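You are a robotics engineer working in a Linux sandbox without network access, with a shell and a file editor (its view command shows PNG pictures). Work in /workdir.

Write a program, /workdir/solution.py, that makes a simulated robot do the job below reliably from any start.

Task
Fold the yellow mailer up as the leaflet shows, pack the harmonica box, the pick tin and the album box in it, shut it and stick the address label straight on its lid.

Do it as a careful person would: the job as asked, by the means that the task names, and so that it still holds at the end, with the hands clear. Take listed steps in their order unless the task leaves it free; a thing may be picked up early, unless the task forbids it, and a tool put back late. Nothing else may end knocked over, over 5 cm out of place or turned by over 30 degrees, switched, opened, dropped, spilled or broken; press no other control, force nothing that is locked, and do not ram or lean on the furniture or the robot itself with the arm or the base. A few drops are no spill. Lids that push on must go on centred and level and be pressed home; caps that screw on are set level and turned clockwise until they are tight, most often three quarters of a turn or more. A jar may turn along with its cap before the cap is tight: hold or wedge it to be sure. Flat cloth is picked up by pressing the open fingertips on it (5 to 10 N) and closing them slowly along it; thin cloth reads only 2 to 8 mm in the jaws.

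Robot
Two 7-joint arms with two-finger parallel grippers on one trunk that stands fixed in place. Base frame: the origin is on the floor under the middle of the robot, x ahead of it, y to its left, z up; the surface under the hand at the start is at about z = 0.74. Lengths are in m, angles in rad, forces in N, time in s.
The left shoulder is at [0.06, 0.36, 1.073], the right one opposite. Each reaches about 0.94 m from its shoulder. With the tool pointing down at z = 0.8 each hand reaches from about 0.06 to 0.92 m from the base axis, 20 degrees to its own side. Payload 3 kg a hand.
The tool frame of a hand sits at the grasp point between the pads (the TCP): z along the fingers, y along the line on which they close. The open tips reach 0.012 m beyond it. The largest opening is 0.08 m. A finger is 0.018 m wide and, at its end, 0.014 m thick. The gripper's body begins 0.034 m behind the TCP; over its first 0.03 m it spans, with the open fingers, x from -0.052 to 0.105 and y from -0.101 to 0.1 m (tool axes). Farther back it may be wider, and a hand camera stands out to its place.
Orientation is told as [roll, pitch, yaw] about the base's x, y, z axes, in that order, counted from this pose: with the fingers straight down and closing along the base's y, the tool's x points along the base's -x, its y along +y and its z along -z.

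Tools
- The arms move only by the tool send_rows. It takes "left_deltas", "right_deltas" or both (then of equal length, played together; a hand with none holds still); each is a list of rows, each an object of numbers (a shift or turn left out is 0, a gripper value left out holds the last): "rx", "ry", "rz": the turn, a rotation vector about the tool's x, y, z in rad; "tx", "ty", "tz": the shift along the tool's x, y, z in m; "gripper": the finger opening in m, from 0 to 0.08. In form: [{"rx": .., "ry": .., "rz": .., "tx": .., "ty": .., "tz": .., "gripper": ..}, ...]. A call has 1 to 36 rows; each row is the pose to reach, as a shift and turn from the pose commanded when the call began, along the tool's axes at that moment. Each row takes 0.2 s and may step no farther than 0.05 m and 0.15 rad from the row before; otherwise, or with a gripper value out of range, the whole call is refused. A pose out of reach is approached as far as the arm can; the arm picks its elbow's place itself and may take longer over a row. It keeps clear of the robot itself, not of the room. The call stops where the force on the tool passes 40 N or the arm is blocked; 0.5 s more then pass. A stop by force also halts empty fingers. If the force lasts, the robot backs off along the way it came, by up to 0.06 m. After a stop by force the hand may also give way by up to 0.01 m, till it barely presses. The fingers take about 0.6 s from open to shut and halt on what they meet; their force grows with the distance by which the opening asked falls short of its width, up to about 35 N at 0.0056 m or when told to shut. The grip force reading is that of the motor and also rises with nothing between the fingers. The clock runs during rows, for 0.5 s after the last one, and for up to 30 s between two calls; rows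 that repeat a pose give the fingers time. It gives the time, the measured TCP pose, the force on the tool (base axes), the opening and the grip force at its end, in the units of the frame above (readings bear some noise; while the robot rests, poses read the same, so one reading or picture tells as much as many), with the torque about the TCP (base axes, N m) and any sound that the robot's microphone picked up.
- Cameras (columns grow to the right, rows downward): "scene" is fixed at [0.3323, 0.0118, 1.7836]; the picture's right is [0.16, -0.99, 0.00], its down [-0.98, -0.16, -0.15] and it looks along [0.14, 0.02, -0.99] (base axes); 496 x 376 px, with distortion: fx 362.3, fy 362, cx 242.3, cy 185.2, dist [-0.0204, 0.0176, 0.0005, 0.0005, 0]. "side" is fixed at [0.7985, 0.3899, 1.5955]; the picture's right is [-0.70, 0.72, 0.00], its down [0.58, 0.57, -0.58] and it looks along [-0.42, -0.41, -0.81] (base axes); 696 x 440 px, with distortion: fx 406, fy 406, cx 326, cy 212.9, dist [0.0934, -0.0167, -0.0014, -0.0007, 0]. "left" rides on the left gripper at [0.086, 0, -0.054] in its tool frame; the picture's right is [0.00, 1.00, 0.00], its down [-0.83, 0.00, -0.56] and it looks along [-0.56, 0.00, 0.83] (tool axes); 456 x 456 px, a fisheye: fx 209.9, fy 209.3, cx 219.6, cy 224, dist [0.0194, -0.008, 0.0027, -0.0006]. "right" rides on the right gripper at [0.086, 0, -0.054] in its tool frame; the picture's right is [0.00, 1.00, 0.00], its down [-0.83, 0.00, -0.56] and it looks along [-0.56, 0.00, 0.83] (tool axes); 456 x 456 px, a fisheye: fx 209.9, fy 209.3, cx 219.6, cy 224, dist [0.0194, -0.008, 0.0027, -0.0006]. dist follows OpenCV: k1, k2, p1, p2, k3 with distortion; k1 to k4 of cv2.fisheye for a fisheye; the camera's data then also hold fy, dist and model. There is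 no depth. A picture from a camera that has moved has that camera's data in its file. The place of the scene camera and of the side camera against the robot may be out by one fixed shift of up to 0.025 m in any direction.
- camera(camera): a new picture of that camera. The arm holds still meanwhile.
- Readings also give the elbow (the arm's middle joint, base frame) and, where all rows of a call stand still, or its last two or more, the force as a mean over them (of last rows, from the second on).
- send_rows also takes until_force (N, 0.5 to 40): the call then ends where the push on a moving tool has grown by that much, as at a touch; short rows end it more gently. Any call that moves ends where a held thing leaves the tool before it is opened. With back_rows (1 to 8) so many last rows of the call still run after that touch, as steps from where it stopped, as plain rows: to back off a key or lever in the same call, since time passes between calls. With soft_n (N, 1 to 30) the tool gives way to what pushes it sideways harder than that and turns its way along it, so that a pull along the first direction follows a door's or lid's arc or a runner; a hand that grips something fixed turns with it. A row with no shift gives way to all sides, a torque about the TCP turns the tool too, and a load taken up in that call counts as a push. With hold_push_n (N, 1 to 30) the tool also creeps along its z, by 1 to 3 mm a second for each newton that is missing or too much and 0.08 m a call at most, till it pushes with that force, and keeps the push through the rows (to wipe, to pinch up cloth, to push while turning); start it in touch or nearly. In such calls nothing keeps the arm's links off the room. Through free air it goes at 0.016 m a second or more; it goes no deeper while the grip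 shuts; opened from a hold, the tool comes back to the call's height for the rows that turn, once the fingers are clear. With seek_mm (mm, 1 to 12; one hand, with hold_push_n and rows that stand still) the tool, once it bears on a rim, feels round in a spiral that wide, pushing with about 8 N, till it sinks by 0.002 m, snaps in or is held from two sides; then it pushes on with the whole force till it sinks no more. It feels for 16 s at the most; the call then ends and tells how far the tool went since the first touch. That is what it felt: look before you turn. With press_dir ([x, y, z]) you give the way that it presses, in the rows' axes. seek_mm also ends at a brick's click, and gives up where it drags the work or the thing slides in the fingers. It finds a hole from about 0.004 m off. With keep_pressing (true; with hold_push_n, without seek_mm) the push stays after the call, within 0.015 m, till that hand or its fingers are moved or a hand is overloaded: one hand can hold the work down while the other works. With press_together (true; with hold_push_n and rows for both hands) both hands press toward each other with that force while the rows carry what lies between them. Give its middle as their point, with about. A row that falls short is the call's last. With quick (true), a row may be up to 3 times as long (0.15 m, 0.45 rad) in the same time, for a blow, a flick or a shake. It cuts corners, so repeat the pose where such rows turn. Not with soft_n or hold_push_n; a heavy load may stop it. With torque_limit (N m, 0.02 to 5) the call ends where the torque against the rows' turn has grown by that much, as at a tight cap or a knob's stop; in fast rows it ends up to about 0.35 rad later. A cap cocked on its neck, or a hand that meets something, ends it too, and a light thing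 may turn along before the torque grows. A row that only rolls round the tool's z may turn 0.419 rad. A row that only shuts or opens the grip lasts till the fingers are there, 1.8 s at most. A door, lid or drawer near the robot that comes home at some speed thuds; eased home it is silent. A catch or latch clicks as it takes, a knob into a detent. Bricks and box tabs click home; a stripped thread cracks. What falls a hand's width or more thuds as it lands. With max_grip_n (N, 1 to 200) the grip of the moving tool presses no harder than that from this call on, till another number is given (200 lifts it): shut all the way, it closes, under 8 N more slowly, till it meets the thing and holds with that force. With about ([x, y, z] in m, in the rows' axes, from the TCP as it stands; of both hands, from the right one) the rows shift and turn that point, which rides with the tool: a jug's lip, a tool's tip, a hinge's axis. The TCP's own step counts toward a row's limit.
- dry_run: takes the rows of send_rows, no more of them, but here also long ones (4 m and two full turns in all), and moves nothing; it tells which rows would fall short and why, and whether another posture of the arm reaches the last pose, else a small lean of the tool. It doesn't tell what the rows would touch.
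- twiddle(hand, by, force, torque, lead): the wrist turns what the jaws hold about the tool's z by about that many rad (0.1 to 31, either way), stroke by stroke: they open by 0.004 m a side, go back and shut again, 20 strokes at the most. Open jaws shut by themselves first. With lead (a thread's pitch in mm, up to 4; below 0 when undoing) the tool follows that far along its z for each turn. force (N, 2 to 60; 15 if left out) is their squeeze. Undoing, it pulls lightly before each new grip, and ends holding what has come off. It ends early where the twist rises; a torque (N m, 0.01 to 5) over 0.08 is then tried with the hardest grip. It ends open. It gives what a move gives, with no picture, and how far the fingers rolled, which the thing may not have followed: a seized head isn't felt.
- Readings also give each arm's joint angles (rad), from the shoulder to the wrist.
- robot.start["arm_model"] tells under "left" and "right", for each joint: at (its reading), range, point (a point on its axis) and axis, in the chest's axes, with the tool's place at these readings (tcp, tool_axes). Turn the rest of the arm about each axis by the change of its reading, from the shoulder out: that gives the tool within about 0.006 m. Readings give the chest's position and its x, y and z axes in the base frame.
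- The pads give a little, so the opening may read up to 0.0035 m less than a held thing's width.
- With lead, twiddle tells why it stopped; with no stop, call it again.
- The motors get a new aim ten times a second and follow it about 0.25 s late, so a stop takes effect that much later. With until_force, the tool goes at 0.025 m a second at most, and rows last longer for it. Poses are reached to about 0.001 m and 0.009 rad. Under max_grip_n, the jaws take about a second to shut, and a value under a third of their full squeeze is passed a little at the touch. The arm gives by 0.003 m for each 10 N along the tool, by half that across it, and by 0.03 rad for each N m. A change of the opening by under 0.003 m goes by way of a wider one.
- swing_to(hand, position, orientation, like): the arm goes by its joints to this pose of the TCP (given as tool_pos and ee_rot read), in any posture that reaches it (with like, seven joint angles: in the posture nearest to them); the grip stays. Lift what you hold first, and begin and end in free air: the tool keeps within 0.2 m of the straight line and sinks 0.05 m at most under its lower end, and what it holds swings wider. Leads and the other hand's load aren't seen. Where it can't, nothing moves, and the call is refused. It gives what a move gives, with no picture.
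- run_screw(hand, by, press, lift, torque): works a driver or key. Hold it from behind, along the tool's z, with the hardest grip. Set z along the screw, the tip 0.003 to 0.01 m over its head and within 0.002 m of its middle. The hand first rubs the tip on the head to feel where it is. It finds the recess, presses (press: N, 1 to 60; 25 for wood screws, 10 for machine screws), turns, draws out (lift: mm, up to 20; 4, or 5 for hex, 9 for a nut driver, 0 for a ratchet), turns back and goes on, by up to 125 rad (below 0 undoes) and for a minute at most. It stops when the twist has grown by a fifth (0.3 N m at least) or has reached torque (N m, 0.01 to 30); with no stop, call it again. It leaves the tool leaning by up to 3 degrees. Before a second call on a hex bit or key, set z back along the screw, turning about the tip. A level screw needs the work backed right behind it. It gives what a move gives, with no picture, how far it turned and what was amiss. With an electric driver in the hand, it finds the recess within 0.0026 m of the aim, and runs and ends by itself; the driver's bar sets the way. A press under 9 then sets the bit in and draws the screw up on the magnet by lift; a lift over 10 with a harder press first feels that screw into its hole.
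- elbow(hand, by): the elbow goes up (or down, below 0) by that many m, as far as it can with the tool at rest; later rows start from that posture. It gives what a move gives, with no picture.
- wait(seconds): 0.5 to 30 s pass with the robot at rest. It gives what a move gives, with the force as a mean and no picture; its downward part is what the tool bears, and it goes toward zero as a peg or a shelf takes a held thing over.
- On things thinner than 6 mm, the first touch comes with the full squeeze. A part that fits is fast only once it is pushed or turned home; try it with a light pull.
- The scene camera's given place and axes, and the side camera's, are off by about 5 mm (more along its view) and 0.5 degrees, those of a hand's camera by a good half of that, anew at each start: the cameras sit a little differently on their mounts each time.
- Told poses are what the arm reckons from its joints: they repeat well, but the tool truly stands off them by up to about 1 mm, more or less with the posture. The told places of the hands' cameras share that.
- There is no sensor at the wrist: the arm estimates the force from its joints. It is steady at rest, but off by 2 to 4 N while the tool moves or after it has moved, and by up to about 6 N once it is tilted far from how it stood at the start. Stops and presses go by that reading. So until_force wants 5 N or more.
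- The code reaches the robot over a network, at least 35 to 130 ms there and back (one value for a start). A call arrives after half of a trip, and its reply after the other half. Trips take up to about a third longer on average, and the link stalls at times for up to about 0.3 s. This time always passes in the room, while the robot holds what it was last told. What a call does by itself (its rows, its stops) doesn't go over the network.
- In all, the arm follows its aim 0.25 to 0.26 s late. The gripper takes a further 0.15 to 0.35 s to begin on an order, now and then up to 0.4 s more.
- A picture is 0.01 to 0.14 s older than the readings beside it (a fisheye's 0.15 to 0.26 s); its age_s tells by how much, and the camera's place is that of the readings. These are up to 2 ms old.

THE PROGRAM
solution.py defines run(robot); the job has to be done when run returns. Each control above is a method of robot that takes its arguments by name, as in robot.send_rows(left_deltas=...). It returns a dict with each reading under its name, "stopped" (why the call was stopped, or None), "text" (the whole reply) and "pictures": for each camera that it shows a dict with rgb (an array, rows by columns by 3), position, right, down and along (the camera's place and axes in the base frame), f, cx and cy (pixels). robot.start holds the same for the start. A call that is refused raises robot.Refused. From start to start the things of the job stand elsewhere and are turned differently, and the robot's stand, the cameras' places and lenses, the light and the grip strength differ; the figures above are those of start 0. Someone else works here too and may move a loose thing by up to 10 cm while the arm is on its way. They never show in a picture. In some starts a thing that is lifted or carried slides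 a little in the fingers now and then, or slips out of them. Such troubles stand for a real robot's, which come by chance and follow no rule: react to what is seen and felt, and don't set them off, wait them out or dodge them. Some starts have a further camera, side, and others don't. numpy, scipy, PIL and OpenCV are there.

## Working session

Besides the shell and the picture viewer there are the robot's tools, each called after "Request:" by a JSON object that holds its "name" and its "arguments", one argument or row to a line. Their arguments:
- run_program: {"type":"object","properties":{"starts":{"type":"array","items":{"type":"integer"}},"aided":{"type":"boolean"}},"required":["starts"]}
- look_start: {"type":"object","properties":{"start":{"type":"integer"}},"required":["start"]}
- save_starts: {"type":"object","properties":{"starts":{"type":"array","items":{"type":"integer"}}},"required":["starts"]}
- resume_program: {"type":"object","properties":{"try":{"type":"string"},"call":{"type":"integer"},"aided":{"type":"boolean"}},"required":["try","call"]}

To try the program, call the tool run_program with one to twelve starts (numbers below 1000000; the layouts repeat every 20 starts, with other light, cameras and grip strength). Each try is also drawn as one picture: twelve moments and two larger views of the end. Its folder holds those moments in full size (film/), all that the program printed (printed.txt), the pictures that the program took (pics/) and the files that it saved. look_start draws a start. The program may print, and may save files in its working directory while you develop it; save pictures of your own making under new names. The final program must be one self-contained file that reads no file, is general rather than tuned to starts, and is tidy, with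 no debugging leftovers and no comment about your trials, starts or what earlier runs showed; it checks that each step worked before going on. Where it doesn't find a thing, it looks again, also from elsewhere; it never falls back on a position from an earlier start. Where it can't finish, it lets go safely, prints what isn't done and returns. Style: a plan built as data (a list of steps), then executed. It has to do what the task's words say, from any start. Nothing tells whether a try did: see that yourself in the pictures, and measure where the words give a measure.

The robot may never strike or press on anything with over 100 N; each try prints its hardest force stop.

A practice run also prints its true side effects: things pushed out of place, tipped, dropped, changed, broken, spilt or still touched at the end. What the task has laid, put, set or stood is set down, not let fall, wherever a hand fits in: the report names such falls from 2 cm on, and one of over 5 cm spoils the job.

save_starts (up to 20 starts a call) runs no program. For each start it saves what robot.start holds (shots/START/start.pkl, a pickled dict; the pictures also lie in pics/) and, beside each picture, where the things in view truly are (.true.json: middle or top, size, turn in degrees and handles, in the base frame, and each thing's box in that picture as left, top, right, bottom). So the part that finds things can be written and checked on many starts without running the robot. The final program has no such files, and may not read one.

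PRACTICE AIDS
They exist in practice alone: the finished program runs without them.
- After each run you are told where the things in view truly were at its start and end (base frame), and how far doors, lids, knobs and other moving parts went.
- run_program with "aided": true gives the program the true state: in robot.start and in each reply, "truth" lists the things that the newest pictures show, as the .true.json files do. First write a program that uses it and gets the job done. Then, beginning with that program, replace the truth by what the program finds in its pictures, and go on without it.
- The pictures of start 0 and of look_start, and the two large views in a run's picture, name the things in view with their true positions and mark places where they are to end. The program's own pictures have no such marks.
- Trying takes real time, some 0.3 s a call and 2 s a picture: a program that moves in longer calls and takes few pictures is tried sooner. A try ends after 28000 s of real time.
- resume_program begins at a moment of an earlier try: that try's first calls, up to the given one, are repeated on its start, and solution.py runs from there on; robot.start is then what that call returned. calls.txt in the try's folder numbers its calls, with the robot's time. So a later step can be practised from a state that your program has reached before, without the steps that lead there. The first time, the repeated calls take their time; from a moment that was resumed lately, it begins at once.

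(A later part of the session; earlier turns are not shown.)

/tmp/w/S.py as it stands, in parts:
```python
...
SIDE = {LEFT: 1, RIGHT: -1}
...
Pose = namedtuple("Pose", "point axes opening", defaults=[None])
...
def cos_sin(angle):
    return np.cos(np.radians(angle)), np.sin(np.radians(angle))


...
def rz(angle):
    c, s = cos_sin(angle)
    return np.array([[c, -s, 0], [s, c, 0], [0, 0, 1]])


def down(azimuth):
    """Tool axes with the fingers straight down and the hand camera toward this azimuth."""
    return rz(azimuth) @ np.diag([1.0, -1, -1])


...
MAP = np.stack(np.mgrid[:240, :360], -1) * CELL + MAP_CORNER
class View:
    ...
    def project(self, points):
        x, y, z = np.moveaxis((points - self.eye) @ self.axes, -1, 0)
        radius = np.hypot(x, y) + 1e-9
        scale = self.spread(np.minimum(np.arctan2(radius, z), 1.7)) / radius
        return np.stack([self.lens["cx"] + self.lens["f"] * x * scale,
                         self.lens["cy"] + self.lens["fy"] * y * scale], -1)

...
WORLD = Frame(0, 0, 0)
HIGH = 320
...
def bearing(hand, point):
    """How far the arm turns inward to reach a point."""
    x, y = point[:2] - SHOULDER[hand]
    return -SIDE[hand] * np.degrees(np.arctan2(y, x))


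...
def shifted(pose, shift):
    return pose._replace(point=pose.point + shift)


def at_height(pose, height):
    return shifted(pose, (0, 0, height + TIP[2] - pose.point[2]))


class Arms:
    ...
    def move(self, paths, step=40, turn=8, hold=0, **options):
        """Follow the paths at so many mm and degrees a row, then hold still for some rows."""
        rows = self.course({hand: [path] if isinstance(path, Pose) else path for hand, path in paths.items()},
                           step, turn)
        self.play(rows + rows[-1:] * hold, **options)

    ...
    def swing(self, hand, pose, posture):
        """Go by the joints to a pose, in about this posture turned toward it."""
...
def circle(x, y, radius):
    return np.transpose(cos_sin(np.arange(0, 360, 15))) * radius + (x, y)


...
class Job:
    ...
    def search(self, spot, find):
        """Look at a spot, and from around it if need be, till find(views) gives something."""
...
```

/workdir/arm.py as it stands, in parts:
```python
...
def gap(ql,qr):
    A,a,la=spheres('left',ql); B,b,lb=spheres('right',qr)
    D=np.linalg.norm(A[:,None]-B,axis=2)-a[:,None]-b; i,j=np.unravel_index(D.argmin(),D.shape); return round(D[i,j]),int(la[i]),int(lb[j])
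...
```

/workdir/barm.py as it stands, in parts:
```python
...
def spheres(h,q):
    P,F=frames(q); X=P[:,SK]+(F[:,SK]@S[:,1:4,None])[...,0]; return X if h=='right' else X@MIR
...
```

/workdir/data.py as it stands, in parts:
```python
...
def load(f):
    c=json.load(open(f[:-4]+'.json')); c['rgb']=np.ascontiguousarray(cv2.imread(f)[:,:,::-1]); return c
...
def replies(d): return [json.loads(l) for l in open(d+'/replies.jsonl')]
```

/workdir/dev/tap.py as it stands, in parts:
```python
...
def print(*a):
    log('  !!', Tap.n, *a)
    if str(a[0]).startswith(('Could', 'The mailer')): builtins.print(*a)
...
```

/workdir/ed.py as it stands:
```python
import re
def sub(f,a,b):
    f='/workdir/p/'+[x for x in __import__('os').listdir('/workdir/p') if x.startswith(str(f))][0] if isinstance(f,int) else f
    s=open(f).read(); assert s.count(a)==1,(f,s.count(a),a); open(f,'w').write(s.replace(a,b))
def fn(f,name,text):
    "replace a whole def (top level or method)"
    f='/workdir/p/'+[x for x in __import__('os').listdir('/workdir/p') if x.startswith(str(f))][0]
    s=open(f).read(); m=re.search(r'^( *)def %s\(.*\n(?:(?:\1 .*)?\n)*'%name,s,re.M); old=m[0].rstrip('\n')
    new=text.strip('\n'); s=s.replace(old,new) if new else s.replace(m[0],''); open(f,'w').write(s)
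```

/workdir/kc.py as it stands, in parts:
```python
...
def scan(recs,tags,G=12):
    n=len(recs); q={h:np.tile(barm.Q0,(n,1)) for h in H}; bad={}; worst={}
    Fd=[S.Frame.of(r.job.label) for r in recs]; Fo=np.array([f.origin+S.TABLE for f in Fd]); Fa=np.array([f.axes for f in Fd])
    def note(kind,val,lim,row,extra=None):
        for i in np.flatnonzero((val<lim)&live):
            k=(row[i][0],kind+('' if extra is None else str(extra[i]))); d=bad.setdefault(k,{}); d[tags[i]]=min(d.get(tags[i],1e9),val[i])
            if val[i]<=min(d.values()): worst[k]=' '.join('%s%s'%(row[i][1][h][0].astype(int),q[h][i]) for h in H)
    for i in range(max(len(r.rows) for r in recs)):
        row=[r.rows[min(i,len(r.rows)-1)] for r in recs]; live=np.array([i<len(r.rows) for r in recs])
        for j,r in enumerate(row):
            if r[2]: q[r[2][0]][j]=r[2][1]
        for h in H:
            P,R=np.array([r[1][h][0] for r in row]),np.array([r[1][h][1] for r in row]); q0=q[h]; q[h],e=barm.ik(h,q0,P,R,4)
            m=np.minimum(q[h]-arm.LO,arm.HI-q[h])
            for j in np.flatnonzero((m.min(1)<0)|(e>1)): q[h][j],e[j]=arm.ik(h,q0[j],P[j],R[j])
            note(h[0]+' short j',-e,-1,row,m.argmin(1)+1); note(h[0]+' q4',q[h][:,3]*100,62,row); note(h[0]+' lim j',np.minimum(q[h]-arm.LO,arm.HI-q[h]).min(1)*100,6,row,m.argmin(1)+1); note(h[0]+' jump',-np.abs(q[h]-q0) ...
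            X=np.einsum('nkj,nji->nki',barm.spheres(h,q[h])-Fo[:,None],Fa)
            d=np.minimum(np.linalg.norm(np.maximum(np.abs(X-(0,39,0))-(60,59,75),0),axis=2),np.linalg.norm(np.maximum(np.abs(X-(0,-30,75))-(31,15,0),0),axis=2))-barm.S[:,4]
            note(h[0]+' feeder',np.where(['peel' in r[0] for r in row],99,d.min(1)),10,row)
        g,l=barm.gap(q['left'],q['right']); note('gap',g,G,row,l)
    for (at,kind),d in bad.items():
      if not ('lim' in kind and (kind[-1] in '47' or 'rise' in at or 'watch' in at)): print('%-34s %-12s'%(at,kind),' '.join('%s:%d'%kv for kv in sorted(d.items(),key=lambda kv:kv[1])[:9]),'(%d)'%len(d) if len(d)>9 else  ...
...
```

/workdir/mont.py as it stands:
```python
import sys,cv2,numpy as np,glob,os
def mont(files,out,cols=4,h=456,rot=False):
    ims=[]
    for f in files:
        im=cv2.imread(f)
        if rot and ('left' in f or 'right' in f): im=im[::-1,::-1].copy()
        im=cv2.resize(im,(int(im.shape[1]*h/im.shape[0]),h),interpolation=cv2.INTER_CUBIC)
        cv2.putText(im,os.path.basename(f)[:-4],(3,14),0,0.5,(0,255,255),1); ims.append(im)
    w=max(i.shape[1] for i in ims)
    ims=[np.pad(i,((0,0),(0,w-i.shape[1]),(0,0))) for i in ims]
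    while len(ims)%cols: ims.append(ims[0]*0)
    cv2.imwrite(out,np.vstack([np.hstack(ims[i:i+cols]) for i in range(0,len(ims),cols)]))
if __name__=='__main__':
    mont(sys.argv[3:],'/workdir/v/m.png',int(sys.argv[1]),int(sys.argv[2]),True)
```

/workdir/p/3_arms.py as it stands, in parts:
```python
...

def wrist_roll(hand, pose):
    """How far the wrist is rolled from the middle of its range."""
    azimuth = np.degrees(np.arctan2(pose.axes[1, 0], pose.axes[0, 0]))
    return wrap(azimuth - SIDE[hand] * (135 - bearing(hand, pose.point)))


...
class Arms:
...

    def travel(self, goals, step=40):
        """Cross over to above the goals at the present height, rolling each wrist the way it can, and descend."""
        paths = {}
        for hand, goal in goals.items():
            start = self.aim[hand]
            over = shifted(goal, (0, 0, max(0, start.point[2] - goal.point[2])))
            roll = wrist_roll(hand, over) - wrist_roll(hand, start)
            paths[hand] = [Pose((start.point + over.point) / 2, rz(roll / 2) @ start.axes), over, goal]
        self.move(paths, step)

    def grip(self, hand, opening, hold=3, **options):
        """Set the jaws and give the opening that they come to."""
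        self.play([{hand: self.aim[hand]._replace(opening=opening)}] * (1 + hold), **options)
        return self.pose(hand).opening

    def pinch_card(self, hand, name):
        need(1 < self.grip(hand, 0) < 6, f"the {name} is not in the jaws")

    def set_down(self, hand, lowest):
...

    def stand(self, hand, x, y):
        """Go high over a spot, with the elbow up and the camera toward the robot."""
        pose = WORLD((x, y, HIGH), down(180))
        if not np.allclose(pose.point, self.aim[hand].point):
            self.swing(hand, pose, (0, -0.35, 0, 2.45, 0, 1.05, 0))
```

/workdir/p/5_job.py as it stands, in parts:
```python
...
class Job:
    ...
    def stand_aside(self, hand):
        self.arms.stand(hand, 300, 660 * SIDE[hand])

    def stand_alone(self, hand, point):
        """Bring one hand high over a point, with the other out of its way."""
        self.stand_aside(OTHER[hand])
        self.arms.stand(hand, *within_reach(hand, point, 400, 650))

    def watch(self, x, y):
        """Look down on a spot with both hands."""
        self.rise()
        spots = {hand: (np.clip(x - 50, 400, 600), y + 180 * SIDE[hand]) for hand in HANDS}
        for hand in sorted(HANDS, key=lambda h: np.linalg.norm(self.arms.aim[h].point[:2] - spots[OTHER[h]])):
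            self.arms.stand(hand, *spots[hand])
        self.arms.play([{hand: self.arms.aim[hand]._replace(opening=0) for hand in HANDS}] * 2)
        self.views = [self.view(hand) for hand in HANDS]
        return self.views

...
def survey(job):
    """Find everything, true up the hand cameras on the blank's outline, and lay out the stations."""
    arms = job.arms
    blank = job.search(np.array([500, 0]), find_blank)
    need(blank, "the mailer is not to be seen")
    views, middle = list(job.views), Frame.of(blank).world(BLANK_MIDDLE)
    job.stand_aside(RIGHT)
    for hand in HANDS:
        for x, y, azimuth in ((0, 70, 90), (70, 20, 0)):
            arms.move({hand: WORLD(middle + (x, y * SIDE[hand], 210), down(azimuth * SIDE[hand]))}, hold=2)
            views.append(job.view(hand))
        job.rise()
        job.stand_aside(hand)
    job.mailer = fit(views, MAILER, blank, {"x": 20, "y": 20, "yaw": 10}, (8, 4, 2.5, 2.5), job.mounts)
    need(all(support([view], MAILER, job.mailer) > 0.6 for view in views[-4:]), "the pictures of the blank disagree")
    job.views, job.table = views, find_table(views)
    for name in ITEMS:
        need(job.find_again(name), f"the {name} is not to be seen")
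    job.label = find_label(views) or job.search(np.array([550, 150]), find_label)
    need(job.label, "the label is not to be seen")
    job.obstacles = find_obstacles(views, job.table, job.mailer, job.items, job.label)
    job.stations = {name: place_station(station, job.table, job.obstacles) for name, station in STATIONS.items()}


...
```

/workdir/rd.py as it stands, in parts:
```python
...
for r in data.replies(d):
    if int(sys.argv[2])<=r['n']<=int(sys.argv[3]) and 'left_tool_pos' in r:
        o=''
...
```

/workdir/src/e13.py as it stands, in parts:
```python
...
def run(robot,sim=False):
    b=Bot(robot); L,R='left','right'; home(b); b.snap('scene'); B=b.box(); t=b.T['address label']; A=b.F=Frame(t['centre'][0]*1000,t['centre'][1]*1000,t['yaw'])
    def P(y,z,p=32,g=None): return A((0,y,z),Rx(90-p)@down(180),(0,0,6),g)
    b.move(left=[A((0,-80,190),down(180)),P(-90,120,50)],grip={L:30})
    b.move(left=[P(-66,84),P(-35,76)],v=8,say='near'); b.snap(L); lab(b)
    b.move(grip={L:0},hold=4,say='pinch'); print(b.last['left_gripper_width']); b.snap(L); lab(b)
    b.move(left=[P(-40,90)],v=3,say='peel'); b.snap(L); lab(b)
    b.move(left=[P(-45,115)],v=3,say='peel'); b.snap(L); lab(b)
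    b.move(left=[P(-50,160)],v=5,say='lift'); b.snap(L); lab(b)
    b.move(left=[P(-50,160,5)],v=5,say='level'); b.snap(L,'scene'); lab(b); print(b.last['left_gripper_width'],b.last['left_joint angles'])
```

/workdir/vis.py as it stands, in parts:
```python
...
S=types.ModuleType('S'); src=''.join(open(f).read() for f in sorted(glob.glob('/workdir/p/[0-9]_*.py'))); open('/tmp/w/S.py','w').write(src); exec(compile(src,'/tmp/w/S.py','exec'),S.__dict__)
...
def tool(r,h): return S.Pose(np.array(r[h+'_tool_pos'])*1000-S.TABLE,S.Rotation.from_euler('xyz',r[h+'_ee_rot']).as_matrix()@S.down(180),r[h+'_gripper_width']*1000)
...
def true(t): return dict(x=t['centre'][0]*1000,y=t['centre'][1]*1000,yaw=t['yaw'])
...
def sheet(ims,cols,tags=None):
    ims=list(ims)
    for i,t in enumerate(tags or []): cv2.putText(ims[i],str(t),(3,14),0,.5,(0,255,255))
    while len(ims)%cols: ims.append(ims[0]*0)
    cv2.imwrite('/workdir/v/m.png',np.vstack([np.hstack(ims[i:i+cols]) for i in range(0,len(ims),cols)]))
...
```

```bash
cd /workdir && cat > jq.py <<'EOF'
"jq.py run from to : joints"
import sys; from vis import *; import arm
for r in data.replies('runs/'+sys.argv[1]):
    if int(sys.argv[2])<=r['n']<=int(sys.argv[3]) and 'left_tool_pos' in r:
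        q={h:np.array(r[h+'_joint angles']) for h in S.HANDS}
        print(r['n'],r['at'],*['%s%s q%s e%s'%(h[0],tool(r,h).point.astype(int),q[h],(np.array(r[h+'_elbow'])*1000-S.TABLE).astype(int)) for h in S.HANDS if h[0] in (sys.argv[4] if len(sys.argv)>4 else 'lr')],arm.gap(q['left'],q['right']),'STOP' if r['stopped'] else '')
EOF
python3 jq.py 032_start100 265 275 r| tr -s ' '; python3 jq.py 032_start100 269 270 l| tr -s ' '; python3 jq.py 032_start100 38 40| tr -s ' '; python3 jq.py 032_start104 92 94| tr -s ' '; python3 jq.py 032_start104 143 146| tr -s ' '; cat arm.py
```

```text
266 take_flap:1079 r[ 473 -305 332] q[ 0.04 -0.4 0.09 2.48 0.04 1.06 0.09] e[ 13 -355 656] (120, 8, 8) 
267 take_flap:1080 r[ 474 -305 332] q[ 0.04 -0.4 0.09 2.48 0.04 1.06 0.09] e[ 13 -355 656] (118, 5, 8) 
268 take_flap:1081 r[ 474 -305 332] q[ 0.04 -0.4 0.09 2.48 0.04 1.06 0.09] e[ 13 -355 656] (117, 5, 8) 
269 take_flap:1082 r[ 474 -305 332] q[ 0.04 -0.4 0.09 2.48 0.04 1.06 0.09] e[ 13 -355 656] (118, 5, 8) 
270 roll_side:1108 r[ 485 -389 333] q[ 0.03 -0.32 -0.26 2.41 0.41 1.17 -0.42] e[ 37 -382 658] (234, 5, 8) STOP
271 let_go:1481 r[ 485 -390 333] q[ 0.03 -0.32 -0.26 2.41 0.41 1.17 -0.42] e[ 37 -382 658] (234, 5, 8) 
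272 let_go:1482 r[ 485 -390 334] q[ 0.03 -0.32 -0.26 2.41 0.41 1.17 -0.42] e[ 37 -382 658] (236, 8, 8) 
273 rise:775 r[ 485 -390 334] q[ 0.03 -0.32 -0.26 2.41 0.41 1.17 -0.42] e[ 37 -382 658] (228, 8, 8) 
274 watch:790 r[ 485 -389 333] q[ 0.03 -0.32 -0.26 2.41 0.41 1.17 -0.42] e[ 37 -382 658] (268, 8, 8) 
275 watch:790 r[ 484 -381 332] q[ 0.03 -0.33 -0.23 2.42 0.38 1.16 -0.37] e[ 35 -379 657] (257, 8, 8) STOP
269 take_flap:1082 l[573 -73 230] q[ 0.24 0.5 0.48 1.72 -0.04 0.93 -0.88] e[260 271 575] (118, 5, 8) 
270 roll_side:1108 l[573 -73 231] q[ 0.24 0.5 0.48 1.72 -0.04 0.93 -0.87] e[260 271 575] (234, 5, 8) STOP
38 rise:775 l[485 79 331] q[ 2.36 0.42 -1.88 2.18 0.44 1.14 -0.48] e[ 41 230 632] r[ 299 -659 331] q[-0.3 -0.59 -0.55 2.56 -0.33 1.12 -0.62] e[ -66 -366 634] (373, 5, 2) 
39 stand_aside:778 l[300 660 331] q[-0.27 -0.6 -0.57 2.56 -0.35 1.13 -0.6 ] e[-70 370 633] r[ 299 -660 331] q[-0.3 -0.59 -0.55 2.56 -0.33 1.12 -0.62] e[ -66 -366 634] (466, 2, 2) 
40 stand_alone:783 l[299 659 333] q[-0.27 -0.6 -0.58 2.56 -0.35 1.13 -0.6 ] e[-70 371 631] r[ 514 -481 351] q[ 0.31 -0.27 -0.54 2.27 -0.15 1.14 -0.1 ] e[ 56 -404 656] (467, 2, 2) STOP
92 rise:775 l[410 -14 331] q[ 0.59 -0.11 0.23 2.19 0.03 1.05 -0.56] e[ 88 318 655] r[ 300 -660 331] q[-0.27 -0.6 -0.57 2.56 -0.34 1.13 -0.61] e[ -69 -370 633] (284, 8, 2) 
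93 stand_aside:778 l[299 660 331] q[-0.28 -0.6 -0.57 2.56 -0.35 1.13 -0.61] e[-69 369 633] r[ 300 -659 332] q[-0.27 -0.6 -0.57 2.56 -0.34 1.13 -0.61] e[ -69 -370 633] (465, 2, 2) 
94 stand_alone:783 l[299 659 332] q[-0.27 -0.6 -0.57 2.56 -0.34 1.13 -0.61] e[-69 369 633] r[ 496 -370 368] q[-0.07 -0.39 0.08 2.4 -0.09 1.09 0.08] e[ 15 -350 656] (463, 2, 2) STOP
143 watch:791 l[399 65 331] q[ 0.17 -0.34 0.52 2.38 0.18 1.06 0.56] e[ 17 326 655] r[ 399 -293 332] q[ 0.16 -0.64 0.03 2.67 0.02 1.11 0.17] e[ -61 -377 635] (152, 8, 8) 
146 break_back_crease:949 l[404 23 332] q[ 0.18 -0.26 0.56 2.32 0.22 1. 0.65] e[ 39 320 655] r[ 424 -284 333] q[-0.01 -0.52 0.1 2.58 0.31 1.15 0.92] e[ -26 -351 648] (127, 8, 8) STOP
"Franka model (mm). Left arm is the mirror image of the right, with equal joint readings."
import numpy as np
from scipy.spatial.transform import Rotation as Rot
LO=np.array([-2.862,-1.728,-2.862,0.105,-2.862,-0.576,-3.648]); HI=np.array([2.862,1.728,2.862,3.037,2.862,3.124,2.077])
MIR=np.diag([1.,-1,1])
DH=[(0,0,0),(0,0,-1),(0,316,1),(82.5,0,1),(-82.5,384,-1),(0,0,1),(88,0,1)]
SG=np.array([1,1,1,-1,1,-1,1.]); OF=np.array([0,0,0,0,0,np.pi,np.pi/4])
def frames(q):
    t=SG*q+OF; p=np.array([60,-360,1073.]); R=np.eye(3); F=[]
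    for (a,d,al),x in zip(DH,t):
        p=p+R[:,0]*a
        if al: R=R@np.array([[1,0,0],[0,0,-al],[0,al,0]])
        p=p+R[:,2]*d; c,s=np.cos(x),np.sin(x); R=R@np.array([[c,-s,0],[s,c,0],[0,0,1]]); F.append((p,R))
    c,s=np.cos(.75*np.pi),np.sin(.75*np.pi)
    F.append((p+R[:,2]*207,R@np.array([[c,-s,0],[s,c,0],[0,0,1]])))
    return F
def mirror(h,p,R): return (p,R) if h=='right' else (MIR@p,MIR@R@MIR)
def fk(h,q): return mirror(h,*frames(q)[-1])
REST=np.array([0.1,-0.2,0.1,2.35,0,1.0,-0.785])
def ik(h,q,p,R,it=30,pull=0.0):
    p,R=mirror(h,p,R); q=np.array(q,float)
    for _ in range(it):
        F=frames(q); e=np.r_[(p-F[-1][0])/1000,Rot.from_matrix(R@F[-1][1].T).as_rotvec()*0.3]
        if np.abs(e).max()<2e-5 and _>0: break
        J=np.array([np.r_[np.cross(f[1][:,2],F[-1][0]-f[0])/1000,f[1][:,2]*0.3]*g for f,g in zip(F,SG)]).T
        w=np.ones(7)
        for k in range(2):
            Ji=w[:,None]*J.T@np.linalg.inv(J*w@J.T+1e-5*np.eye(6)); dq=Ji@e
            if _==0: dq+=(np.eye(7)-Ji@J)@(w*pull*(REST-q)*[1,1,1,1,1,1,0])
            bad=((q+dq>HI)|(q+dq<LO))
            if not bad.any(): break
            w[bad]=1e-3
        q=np.clip(q+dq*min(1,0.2/(np.abs(dq).max()+1e-9)),LO,HI)
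    return q,np.abs(e).max()*1000
def line(a,b,r0,r1,n): return [(*(np.array(a)+(np.array(b)-np.array(a))*t),r0+(r1-r0)*t) for t in np.linspace(0,1,n)]
SPH={1:line((0,0,-60),(0,0,70),60,60,3)+line((0,-60,0),(0,-200,0),60,58,4),
 2:line((0,0,-110),(82,50,0),58,56,4),
 3:line((0,0,55),(-82,110,0),56,58,4),
 4:line((0,0,-260),(0,35,-195),56,50,3)+line((0,62,-165),(0,92,-70),36,30,5)+[(0,80,-25,45),(0,72,0,50)],
 5:line((0,0,-20),(0,0,12),48,46,2)+line((88,-30,0),(88,45,0),46,46,4)+[(45,15,8,48)],
 6:[(0,0,70,45),(0,0,90,45),(40,40,82,26),(55,55,82,22)],
 7:line((0,-80,-84),(0,80,-84),24,24,9)+line((0,-82,-54),(0,82,-54),22,22,9)+line((0,0,-25),(0,0,0),24,14,3)+[(97,0,-70,23),(65,0,-82,9),(45,0,-88,9),(-38,0,-56,19),(-38,0,-74,19),(0,0,-100,33)]}
def spheres(h,q):
    F=frames(np.array(q)); P=[];r=[];L=[]
    for k,S in SPH.items():
        S=np.array(S,float); P.append(F[k][0]+S[:,:3]@F[k][1].T); r+=list(S[:,3]); L+=[k+1]*len(S)
    P=np.vstack(P); return (P if h=='right' else P@MIR),np.array(r),np.array(L)
def gap(ql,qr):
    A,a,la=spheres('left',ql); B,b,lb=spheres('right',qr)
    D=np.linalg.norm(A[:,None]-B,axis=2)-a[:,None]-b; i,j=np.unravel_index(D.argmin(),D.shape); return round(D[i,j]),int(la[i]),int(lb[j])
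def walk(h,q,p,R,n=25,pull=0.0):
    p0,R0=fk(h,q); rv=Rot.from_matrix(R0.T@R).as_rotvec()
    for t in np.linspace(0,1,n+1)[1:]: q,e=ik(h,q,p0+(p-p0)*t,R0@Rot.from_rotvec(rv*t).as_matrix(),pull=pull)
    return q,e
```

```bash
cd /workdir && ls runs/032_start100 | head -20; ls runs/032_start100/film; python3 mont.py 3 420 runs/032_start100/film/$(ls runs/032_start100/film | sed -n 1p) runs/032_start100/film/$(ls runs/032_start100/film | sed -n 3p) runs/032_start100/film/$(ls runs/032_start100/film | sed -n 11p) runs/032_start104/film/$(ls runs/032_start104/film | sed -n 1p) runs/032_start104/film/$(ls runs/032_start104/film | sed -n 7p) runs/032_start104/film/$(ls runs/032_start104/film | sed -n 12p)
```

```text
calls.txt
film
film.png
log.txt
looks.jsonl
pics
printed.txt
replies.jsonl
solution.py
state_124_crease_the_back_wall.pkl
state_142_raise_the_back_wall.pkl
state_156_square_the_front_wall.pkl
state_170_fold_in_the_left_ears.pkl
state_206_fold_in_the_right_ears.pkl
state_227_roll_the_left_side_wall.pkl
state_25_raise_the_front_wall.pkl
state_265_roll_the_right_side_wall.pkl
00_0s.png
01_29s.png
02_72s.png
03_96s.png
04_122s.png
05_159s.png
06_240s.png
07_301s.png
08_382s.png
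09_479s.png
10_671s.png
11_769s.png
```

View /workdir/v/m.png

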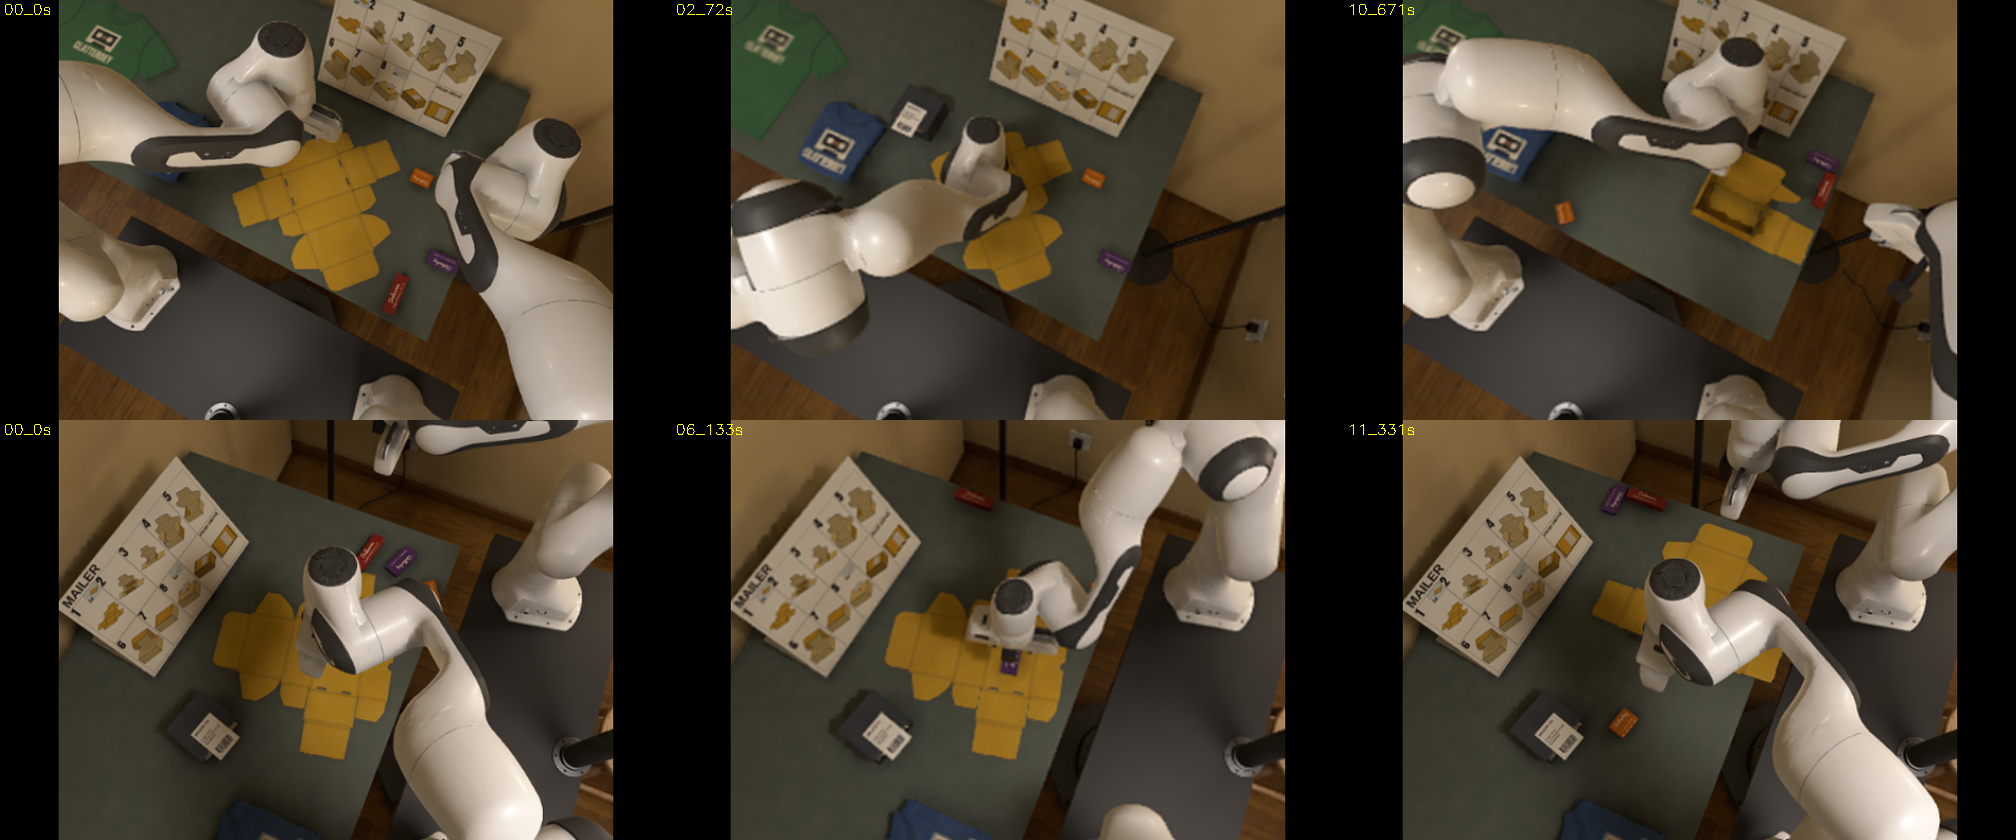

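```bash
cd /workdir && grep -l -i lamp shots/*/pics/*.true.json | head -3; python3 - <<'EOF'
import json,glob,pickle
from vis import *
names=set()
for f in glob.glob('shots/*/pics/*.true.json'):
    d=json.load(open(f))
    for t in (d if isinstance(d,list) else d.get('things',d.get('truth',[]))): names.add(t['name'])
print([n for n in names if 'mailer' not in n])
seen=pickle.load(open('/tmp/w/seen.pkl','rb'))
for L in range(20):
    tb=seen[L][0]; P=S.MAP[tb>0]; print(L,P[:,0].min(),P[:,1].min(),end=' | ')
EOF
python3 mont.py 3 376 shots/0/pics/*scene.png shots/4/pics/*scene.png shots/9/pics/*scene.png shots/17/pics/*scene.png shots/19/pics/*scene.png shots/1/pics/*scene.png
```

```text
['label feeder', 'album box', 'pick tin', 'address label', 'leaflet', 'harmonica box']
0 236.0 -372.0 | 1 288.0 -320.0 | 2 236.0 -468.0 | 3 288.0 -320.0 | 4 236.0 -416.0 | 5 288.0 -368.0 | 6 236.0 -368.0 | 7 288.0 -372.0 | 8 288.0 -320.0 | 9 232.0 -272.0 | 10 336.0 -568.0 | 11 288.0 -416.0 | 12 236.0 -320.0 | 13 288.0 -416.0 | 14 288.0 -364.0 | 15 288.0 -320.0 | 16 288.0 -320.0 | 17 236.0 -368.0 | 18 288.0 -320.0 | 19 236.0 -368.0 | 
```

View /workdir/v/m.png

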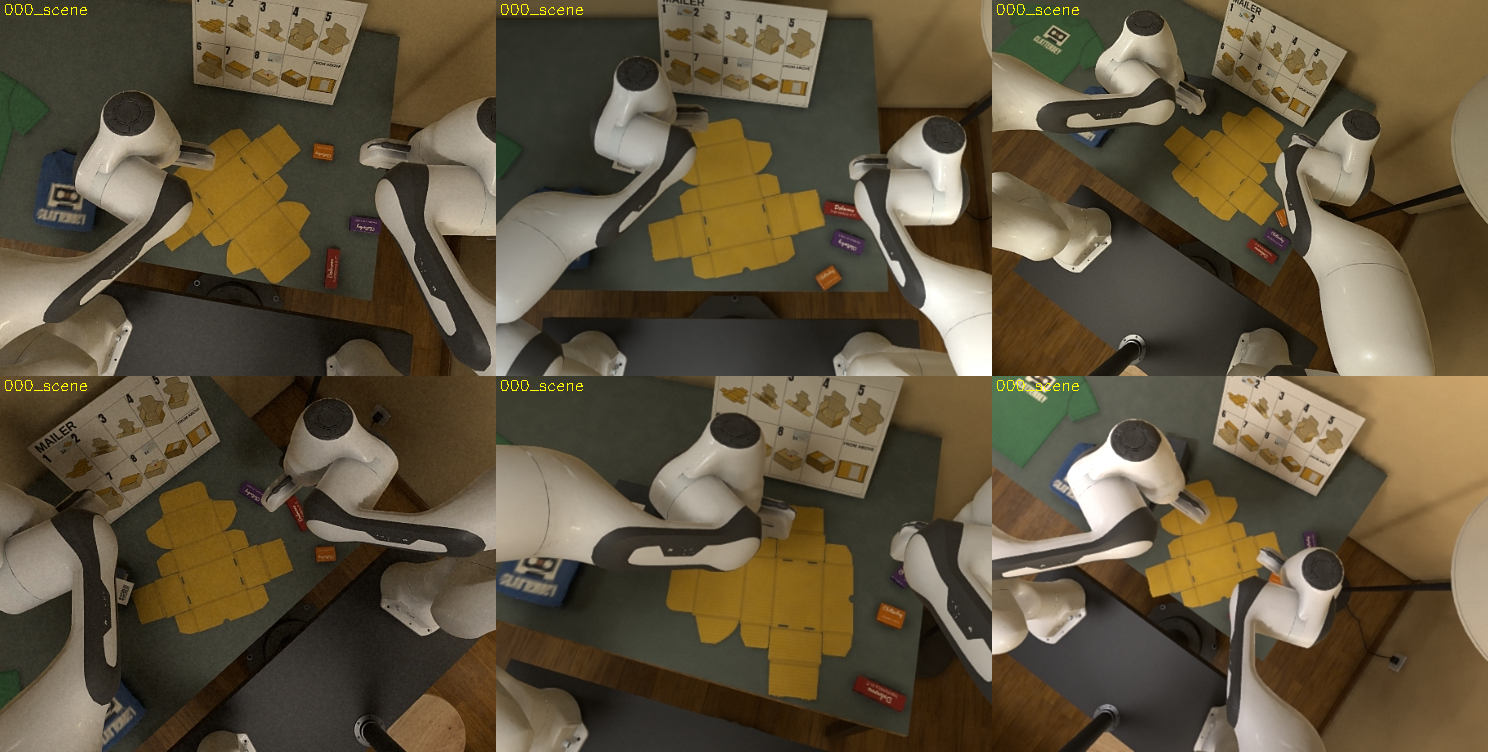

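```bash
cd /workdir && cat camt.py | head -30; cat > /tmp/w/lamp.py <<'EOF'
import sys,glob,pickle,re; sys.path.insert(0,'/workdir')
from vis import *; import camt
seen=pickle.load(open('/tmp/w/seen.pkl','rb'))
def pole(L):
    P=S.MAP[seen[L][0]>0]; return np.array([round((P[:,0].min()-240)/50)*50+240+460, round((P[:,1].min()+320)/50)*50-320-232])
fs=glob.glob('/workdir/shots/*/pics/*_s*e.png')+glob.glob('/workdir/runs/03[012]_*/pics/000_s*e.png')
out=[]
for f in fs:
    n=int(re.search(r'(?:shots/|start)(\d+)',f)[1]); j=json.load(open(f[:-4]+'.json'))
    p=np.r_[pole(n%20),1350]/1000-j['position']; c=np.array([j['right'],j['down'],j['along']])@p
    im=cv2.imread(f); u=c[:2]/c[2]*j['f']+[j['cx'],j['cy']]
    d=max(abs(u[0]-im.shape[1]/2)-im.shape[1]/2,abs(u[1]-im.shape[0]/2)-im.shape[0]/2)
    if c[2]>0: out.append((d,f,n))
out.sort(); print([(int(d),f[9:]) for d,f,n in out[:8]])
pickle.dump(out,open('/tmp/w/lampf.pkl','wb'))
EOF
python3 /tmp/w/lamp.py
```

```text
import numpy as np, cv2, json
def load(f):
    c=json.load(open(f[:-4]+'.json')); c['rgb']=cv2.imread(f)[:,:,::-1]; return c
def project(c,P):
    P=np.asarray(P,float); d=P-np.array(c['position'])
    x,y,z=d@np.array(c['right']),d@np.array(c['down']),d@np.array(c['along'])
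    k=c['dist']
    if c['model']=='fisheye':
        r=np.hypot(x,y)+1e-12; t=np.arctan2(r,z); t2=t*t
        s=t*(1+t2*(k[0]+t2*(k[1]+t2*(k[2]+t2*k[3]))))/r
        s=np.where(t<1.5,s,1e3)
        u,v=x*s,y*s
    else:
        z=np.maximum(z,1e-3); a,b=x/z,y/z; r2=np.minimum(a*a+b*b,2); s=1+r2*(k[0]+r2*(k[1]+r2*k[4]))
        u=a*s+2*k[2]*a*b+k[3]*(r2+2*a*a); v=b*s+k[2]*(r2+2*b*b)+2*k[3]*a*b
    return np.stack([c['cx']+c['f']*u,c['cy']+c['fy']*v],-1)
def rect(c,o,ex,ey,xr,yr,res):
    X,Y=np.meshgrid(np.arange(xr[0],xr[1],res),np.arange(yr[1],yr[0],-res))
    P=np.array(o)+X[...,None]*np.array(ex)+Y[...,None]*np.array(ey)
    uv=project(c,P).astype(np.float32)
    return cv2.remap(np.ascontiguousarray(c['rgb']),uv[...,0],uv[...,1],cv2.INTER_CUBIC)
def grid(im,xr,yr,res,gain=1.3,st=0.02):
    im=np.clip(im*gain,0,255).astype(np.uint8)
    for x in np.arange(-0.3,0.35,st):
        u=int(round((x-xr[0])/res))
        for y in np.arange(-0.3,0.35,st):
            v=int(round((yr[1]-y)/res)); cv2.drawMarker(im,(u,v),(255,0,255),0,4)
        cv2.putText(im,'%d'%round(x*1000),(u-12,12),0,0.35,(0,255,255))
    for y in np.arange(-0.3,0.35,st):
        v=int(round((yr[1]-y)/res)); cv2.putText(im,'%d'%round(y*1000),(2,v+4),0,0.35,(0,255,255))
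[(50, 'shots/9/pics/000_side.png'), (50, 'runs/032_start110/pics/000_side.png'), (51, 'runs/030_start11/pics/000_side.png'), (51, 'shots/11/pics/000_side.png'), (87, 'runs/031_start0/pics/000_side.png'), (87, 'shots/0/pics/000_side.png'), (87, 'shots/8/pics/000_side.png'), (100, 'runs/030_start13/pics/000_scene.png')]
```

```bash
cd /workdir && cat >> /tmp/w/lamp.py <<'EOF'
ims=[]
for f,n in [('shots/9/pics/000_side.png',9),('shots/11/pics/000_side.png',11),('shots/0/pics/000_side.png',0),('shots/13/pics/000_scene.png',13),('shots/9/pics/000_scene.png',9),('shots/1/pics/000_scene.png',1)]:
    c=camt.load('/workdir/'+f); im=np.ascontiguousarray(c['rgb'][:,:,::-1]); p=pole(n)
    for r,z,col in eval(sys.argv[1]):
        for a in range(0,360,6):
            u=camt.project(c,np.r_[p+r*np.array(S.cos_sin(a)),z]/1000); cv2.circle(im,tuple(map(int,u)),1,col,-1)
    for z in range(0,1500,100): cv2.circle(im,tuple(map(int,camt.project(c,np.r_[p,z]/1000))),2,(0,255,0),-1)
    ims.append(cv2.resize(im,(560,400)))
sheet(ims,3)
EOF
python3 /tmp/w/lamp.py '[(190,1300,(255,0,0)),(150,1520,(0,0,255))]' >/dev/null
```

```text
(no output)
```

View /workdir/v/m.png

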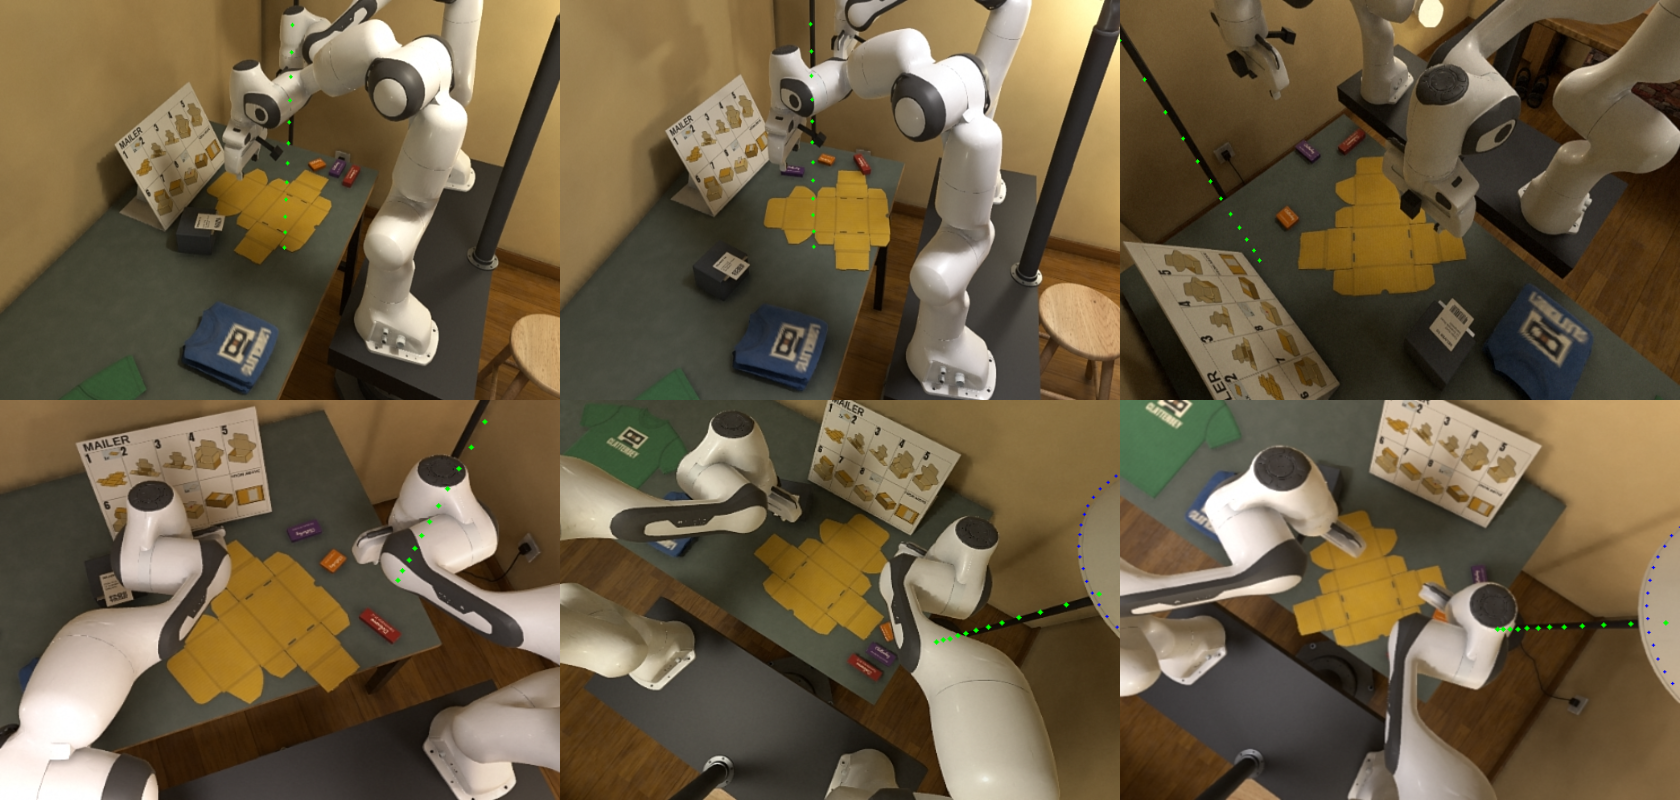

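```bash
cd /workdir
python3 - <<'EOF'
from ed import *
sub(3,'''def wrist_roll(hand, pose):''','''def overhang(point):
    """How far a point lies out in the far right corner, where a lamp's shade is in a raised wrist's way."""
    return max(0, point[0] - point[1] - 790)


def raised(pose):
    """The nearest high pose with room overhead."""
    return shifted(at_height(pose, HIGH), np.array([-0.5, 0.5, 0]) * overhang(pose.point))


def wrist_roll(hand, pose):''')
fn(3,'travel','''
    def travel(self, goals, step=40):
        """Cross over to above the goals, as high as may be and rolling each wrist the way it can, and descend."""
        paths = {}
        for hand, goal in goals.items():
            start = self.aim[hand]
            height = start.point[2] - min(overhang(goal.point), 110)
            over = shifted(goal, (0, 0, max(0, height - goal.point[2])))
            roll = wrist_roll(hand, over) - wrist_roll(hand, start)
            paths[hand] = [Pose((start.point + over.point) / 2, rz(roll / 2) @ start.axes), over, goal]
        self.move(paths, step)

    def rise(self):
        paths = {hand: [at_height(aim, max(HIGH - min(overhang(aim.point), 110), aim.point[2])), raised(aim)]
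                 for hand, aim in self.aim.items() if aim.point[2] < HIGH}
        if paths:
            self.move(paths)
''')
fn(3,'stand','''
    def stand(self, hand, x, y):
        """Go high over a spot, with the elbow up and the camera toward the robot. The arm draws in to swing aside."""
        goal = raised(WORLD((x, y, 0), down(180)))
        aside = {bearing(hand, pose.point) < -30 for pose in (self.aim[hand], goal)}
        for pose in [raised(WORLD((380, 360 * SIDE[hand], 0), down(180)))] * (len(aside) - 1) + [goal]:
            if not np.allclose(pose.point, self.aim[hand].point):
                self.swing(hand, pose, (0, -0.35, 0, 2.45, 0, 1.05, 0))
''')
fn(5,'rise','')
s=open('p/5_job.py').read().replace('self.rise()','self.arms.rise()').replace('job.rise()','arms.rise()').replace('stand(hand, 300, 660 * SIDE[hand])','stand(hand, 180, 610 * SIDE[hand])').replace('point, 400, 650','point, 400, 500'); open('p/5_job.py','w').write(s)
sub(7,'job.rise()','arms.rise()')
sub('/workdir/kc.py',"""        for j,r in enumerate(row):
            if r[2]: q[r[2][0]][j]=r[2][1]
""","""        qa={h:q[h].copy() for h in H}
        for j,r in enumerate(row):
            if r[2]: q[r[2][0]][j]=r[2][1]
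        if any(r[2] for r in row):
            for t in (.2,.4,.6,.8):
                qm={h:qa[h]+t*(q[h]-qa[h]) for h in H}; note('swing lamp',lamp(qm['right']),25,row); g,l=barm.gap(qm['left'],qm['right']); note('swing gap',g,G,row,l)
""")
sub('/workdir/kc.py',"""note('gap',g,G,row,l)""","""note('gap',g,G,row,l); note('lamp',lamp(q['right']),25,row)""")
sub('/workdir/kc.py',"""    def note(kind""","""    Po=np.array([S.MAP[r.job.table>0].min(0)+(464,-232) for r in recs])
    def lamp(q):
        X=barm.spheres('right',q); d=np.linalg.norm(X[...,:2]-Po[:,None],axis=2)
        return (np.minimum(np.minimum(np.hypot(np.maximum(d-200,0),np.maximum(1290-X[...,2],0)),d-13),X[...,1]-Po[:,1:]+418)-barm.S[:,4]).min(1)
    def note(kind""")
EOF
time python3 kc.py
```

```text
sim s 1015 calls 427
pick_up:1261                       gap82        4:4  
rise:636<bring the                 gap65        10:-23  
rise:636<bring the                 swing gap65  10:-4  
watch:804<bring the                swing gap65  10:-12  
raise_front_wall:933               gap55        10:-2  
raise_front_wall:933               swing gap55  10:6  
raise_front_wall:934               gap55        10:-1  
raise_front_wall:935               swing gap55  10:-1  
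raise_front_wall:935               gap55        10:0  
raise_front_wall:939               swing gap55  10:0  
raise_front_wall:939               gap55        10:1  
raise_front_wall:942               gap55        10:-10  
raise_front_wall:945               swing gap55  10:-10  
raise_front_wall:945               gap55        10:2  
rise:636<bring the                 r jump       2:-167  
take_front_middle:1035             l q4         10:49  
raise_front_wall:945               l lim j6     1:1  
hold_side_chain:981                lamp         9:19  
hold_side_chain:981                l jump       9:-147  
rise:636<the right ears            lamp         9:-9 12:4  
rise:636<the right ears            swing lamp   9:-9 12:9  
watch:804<the right ears           swing lamp   9:-1  
watch:804<the right ears           lamp         9:-1  
roll_side:1123                     lamp         9:8 17:9 6:15 12:16 19:23 0:24  
roll_side:1125                     lamp         9:8 17:9 6:15 12:16 19:23 0:24  
roll_side:1127                     lamp         9:8 17:9 6:15 12:16 19:23 0:24  
roll_side:1125                     swing lamp   17:9 6:15 19:23  
roll_side:1127                     swing lamp   17:9 12:16 0:24  
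roll_side:1122                     lamp         9:-11 12:6  
roll_side:1136                     gap85        2:7 10:7  
roll_side:1140                     gap85        2:5 10:5  
fold_wing:1161                     lamp         9:-5 12:4  
fold_wing:1161                     swing lamp   9:-5 12:21  
rise:636<the right wing            lamp         9:-5 12:4  
rise:636<the right wing            swing lamp   9:0 12:4  
watch:804<the right wing           swing lamp   9:-5 12:16  
watch:804<the right wing           lamp         9:-5 12:16  
rise:636<d and its flap            gap65        2:-9 10:-9  
rise:636<d and its flap            swing gap65  2:-1 10:-1  
watch:804<d and its flap           swing gap65  2:-6 10:-6  
raise_lid:1192                     lamp         9:-6 12:11  
raise_lid:1192                     swing lamp   9:-6  
shut_lid:1225                      gap88        2:11 3:11 4:11 17:11 7:11 10:11 6:11 13:11 11:11 (20) 
shut_lid:1227                      swing gap88  3:11 17:11 7:11 10:11 6:11 13:11 9:11 19:11 5:11 (12) 
rise:636<raise the lid             lamp         9:22  
watch:804<raise the lid            swing lamp   9:15  
shut_lid:1220                      lamp         9:13  
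real	0m53.436s
user	0m52.665s
sys	0m0.630s
```

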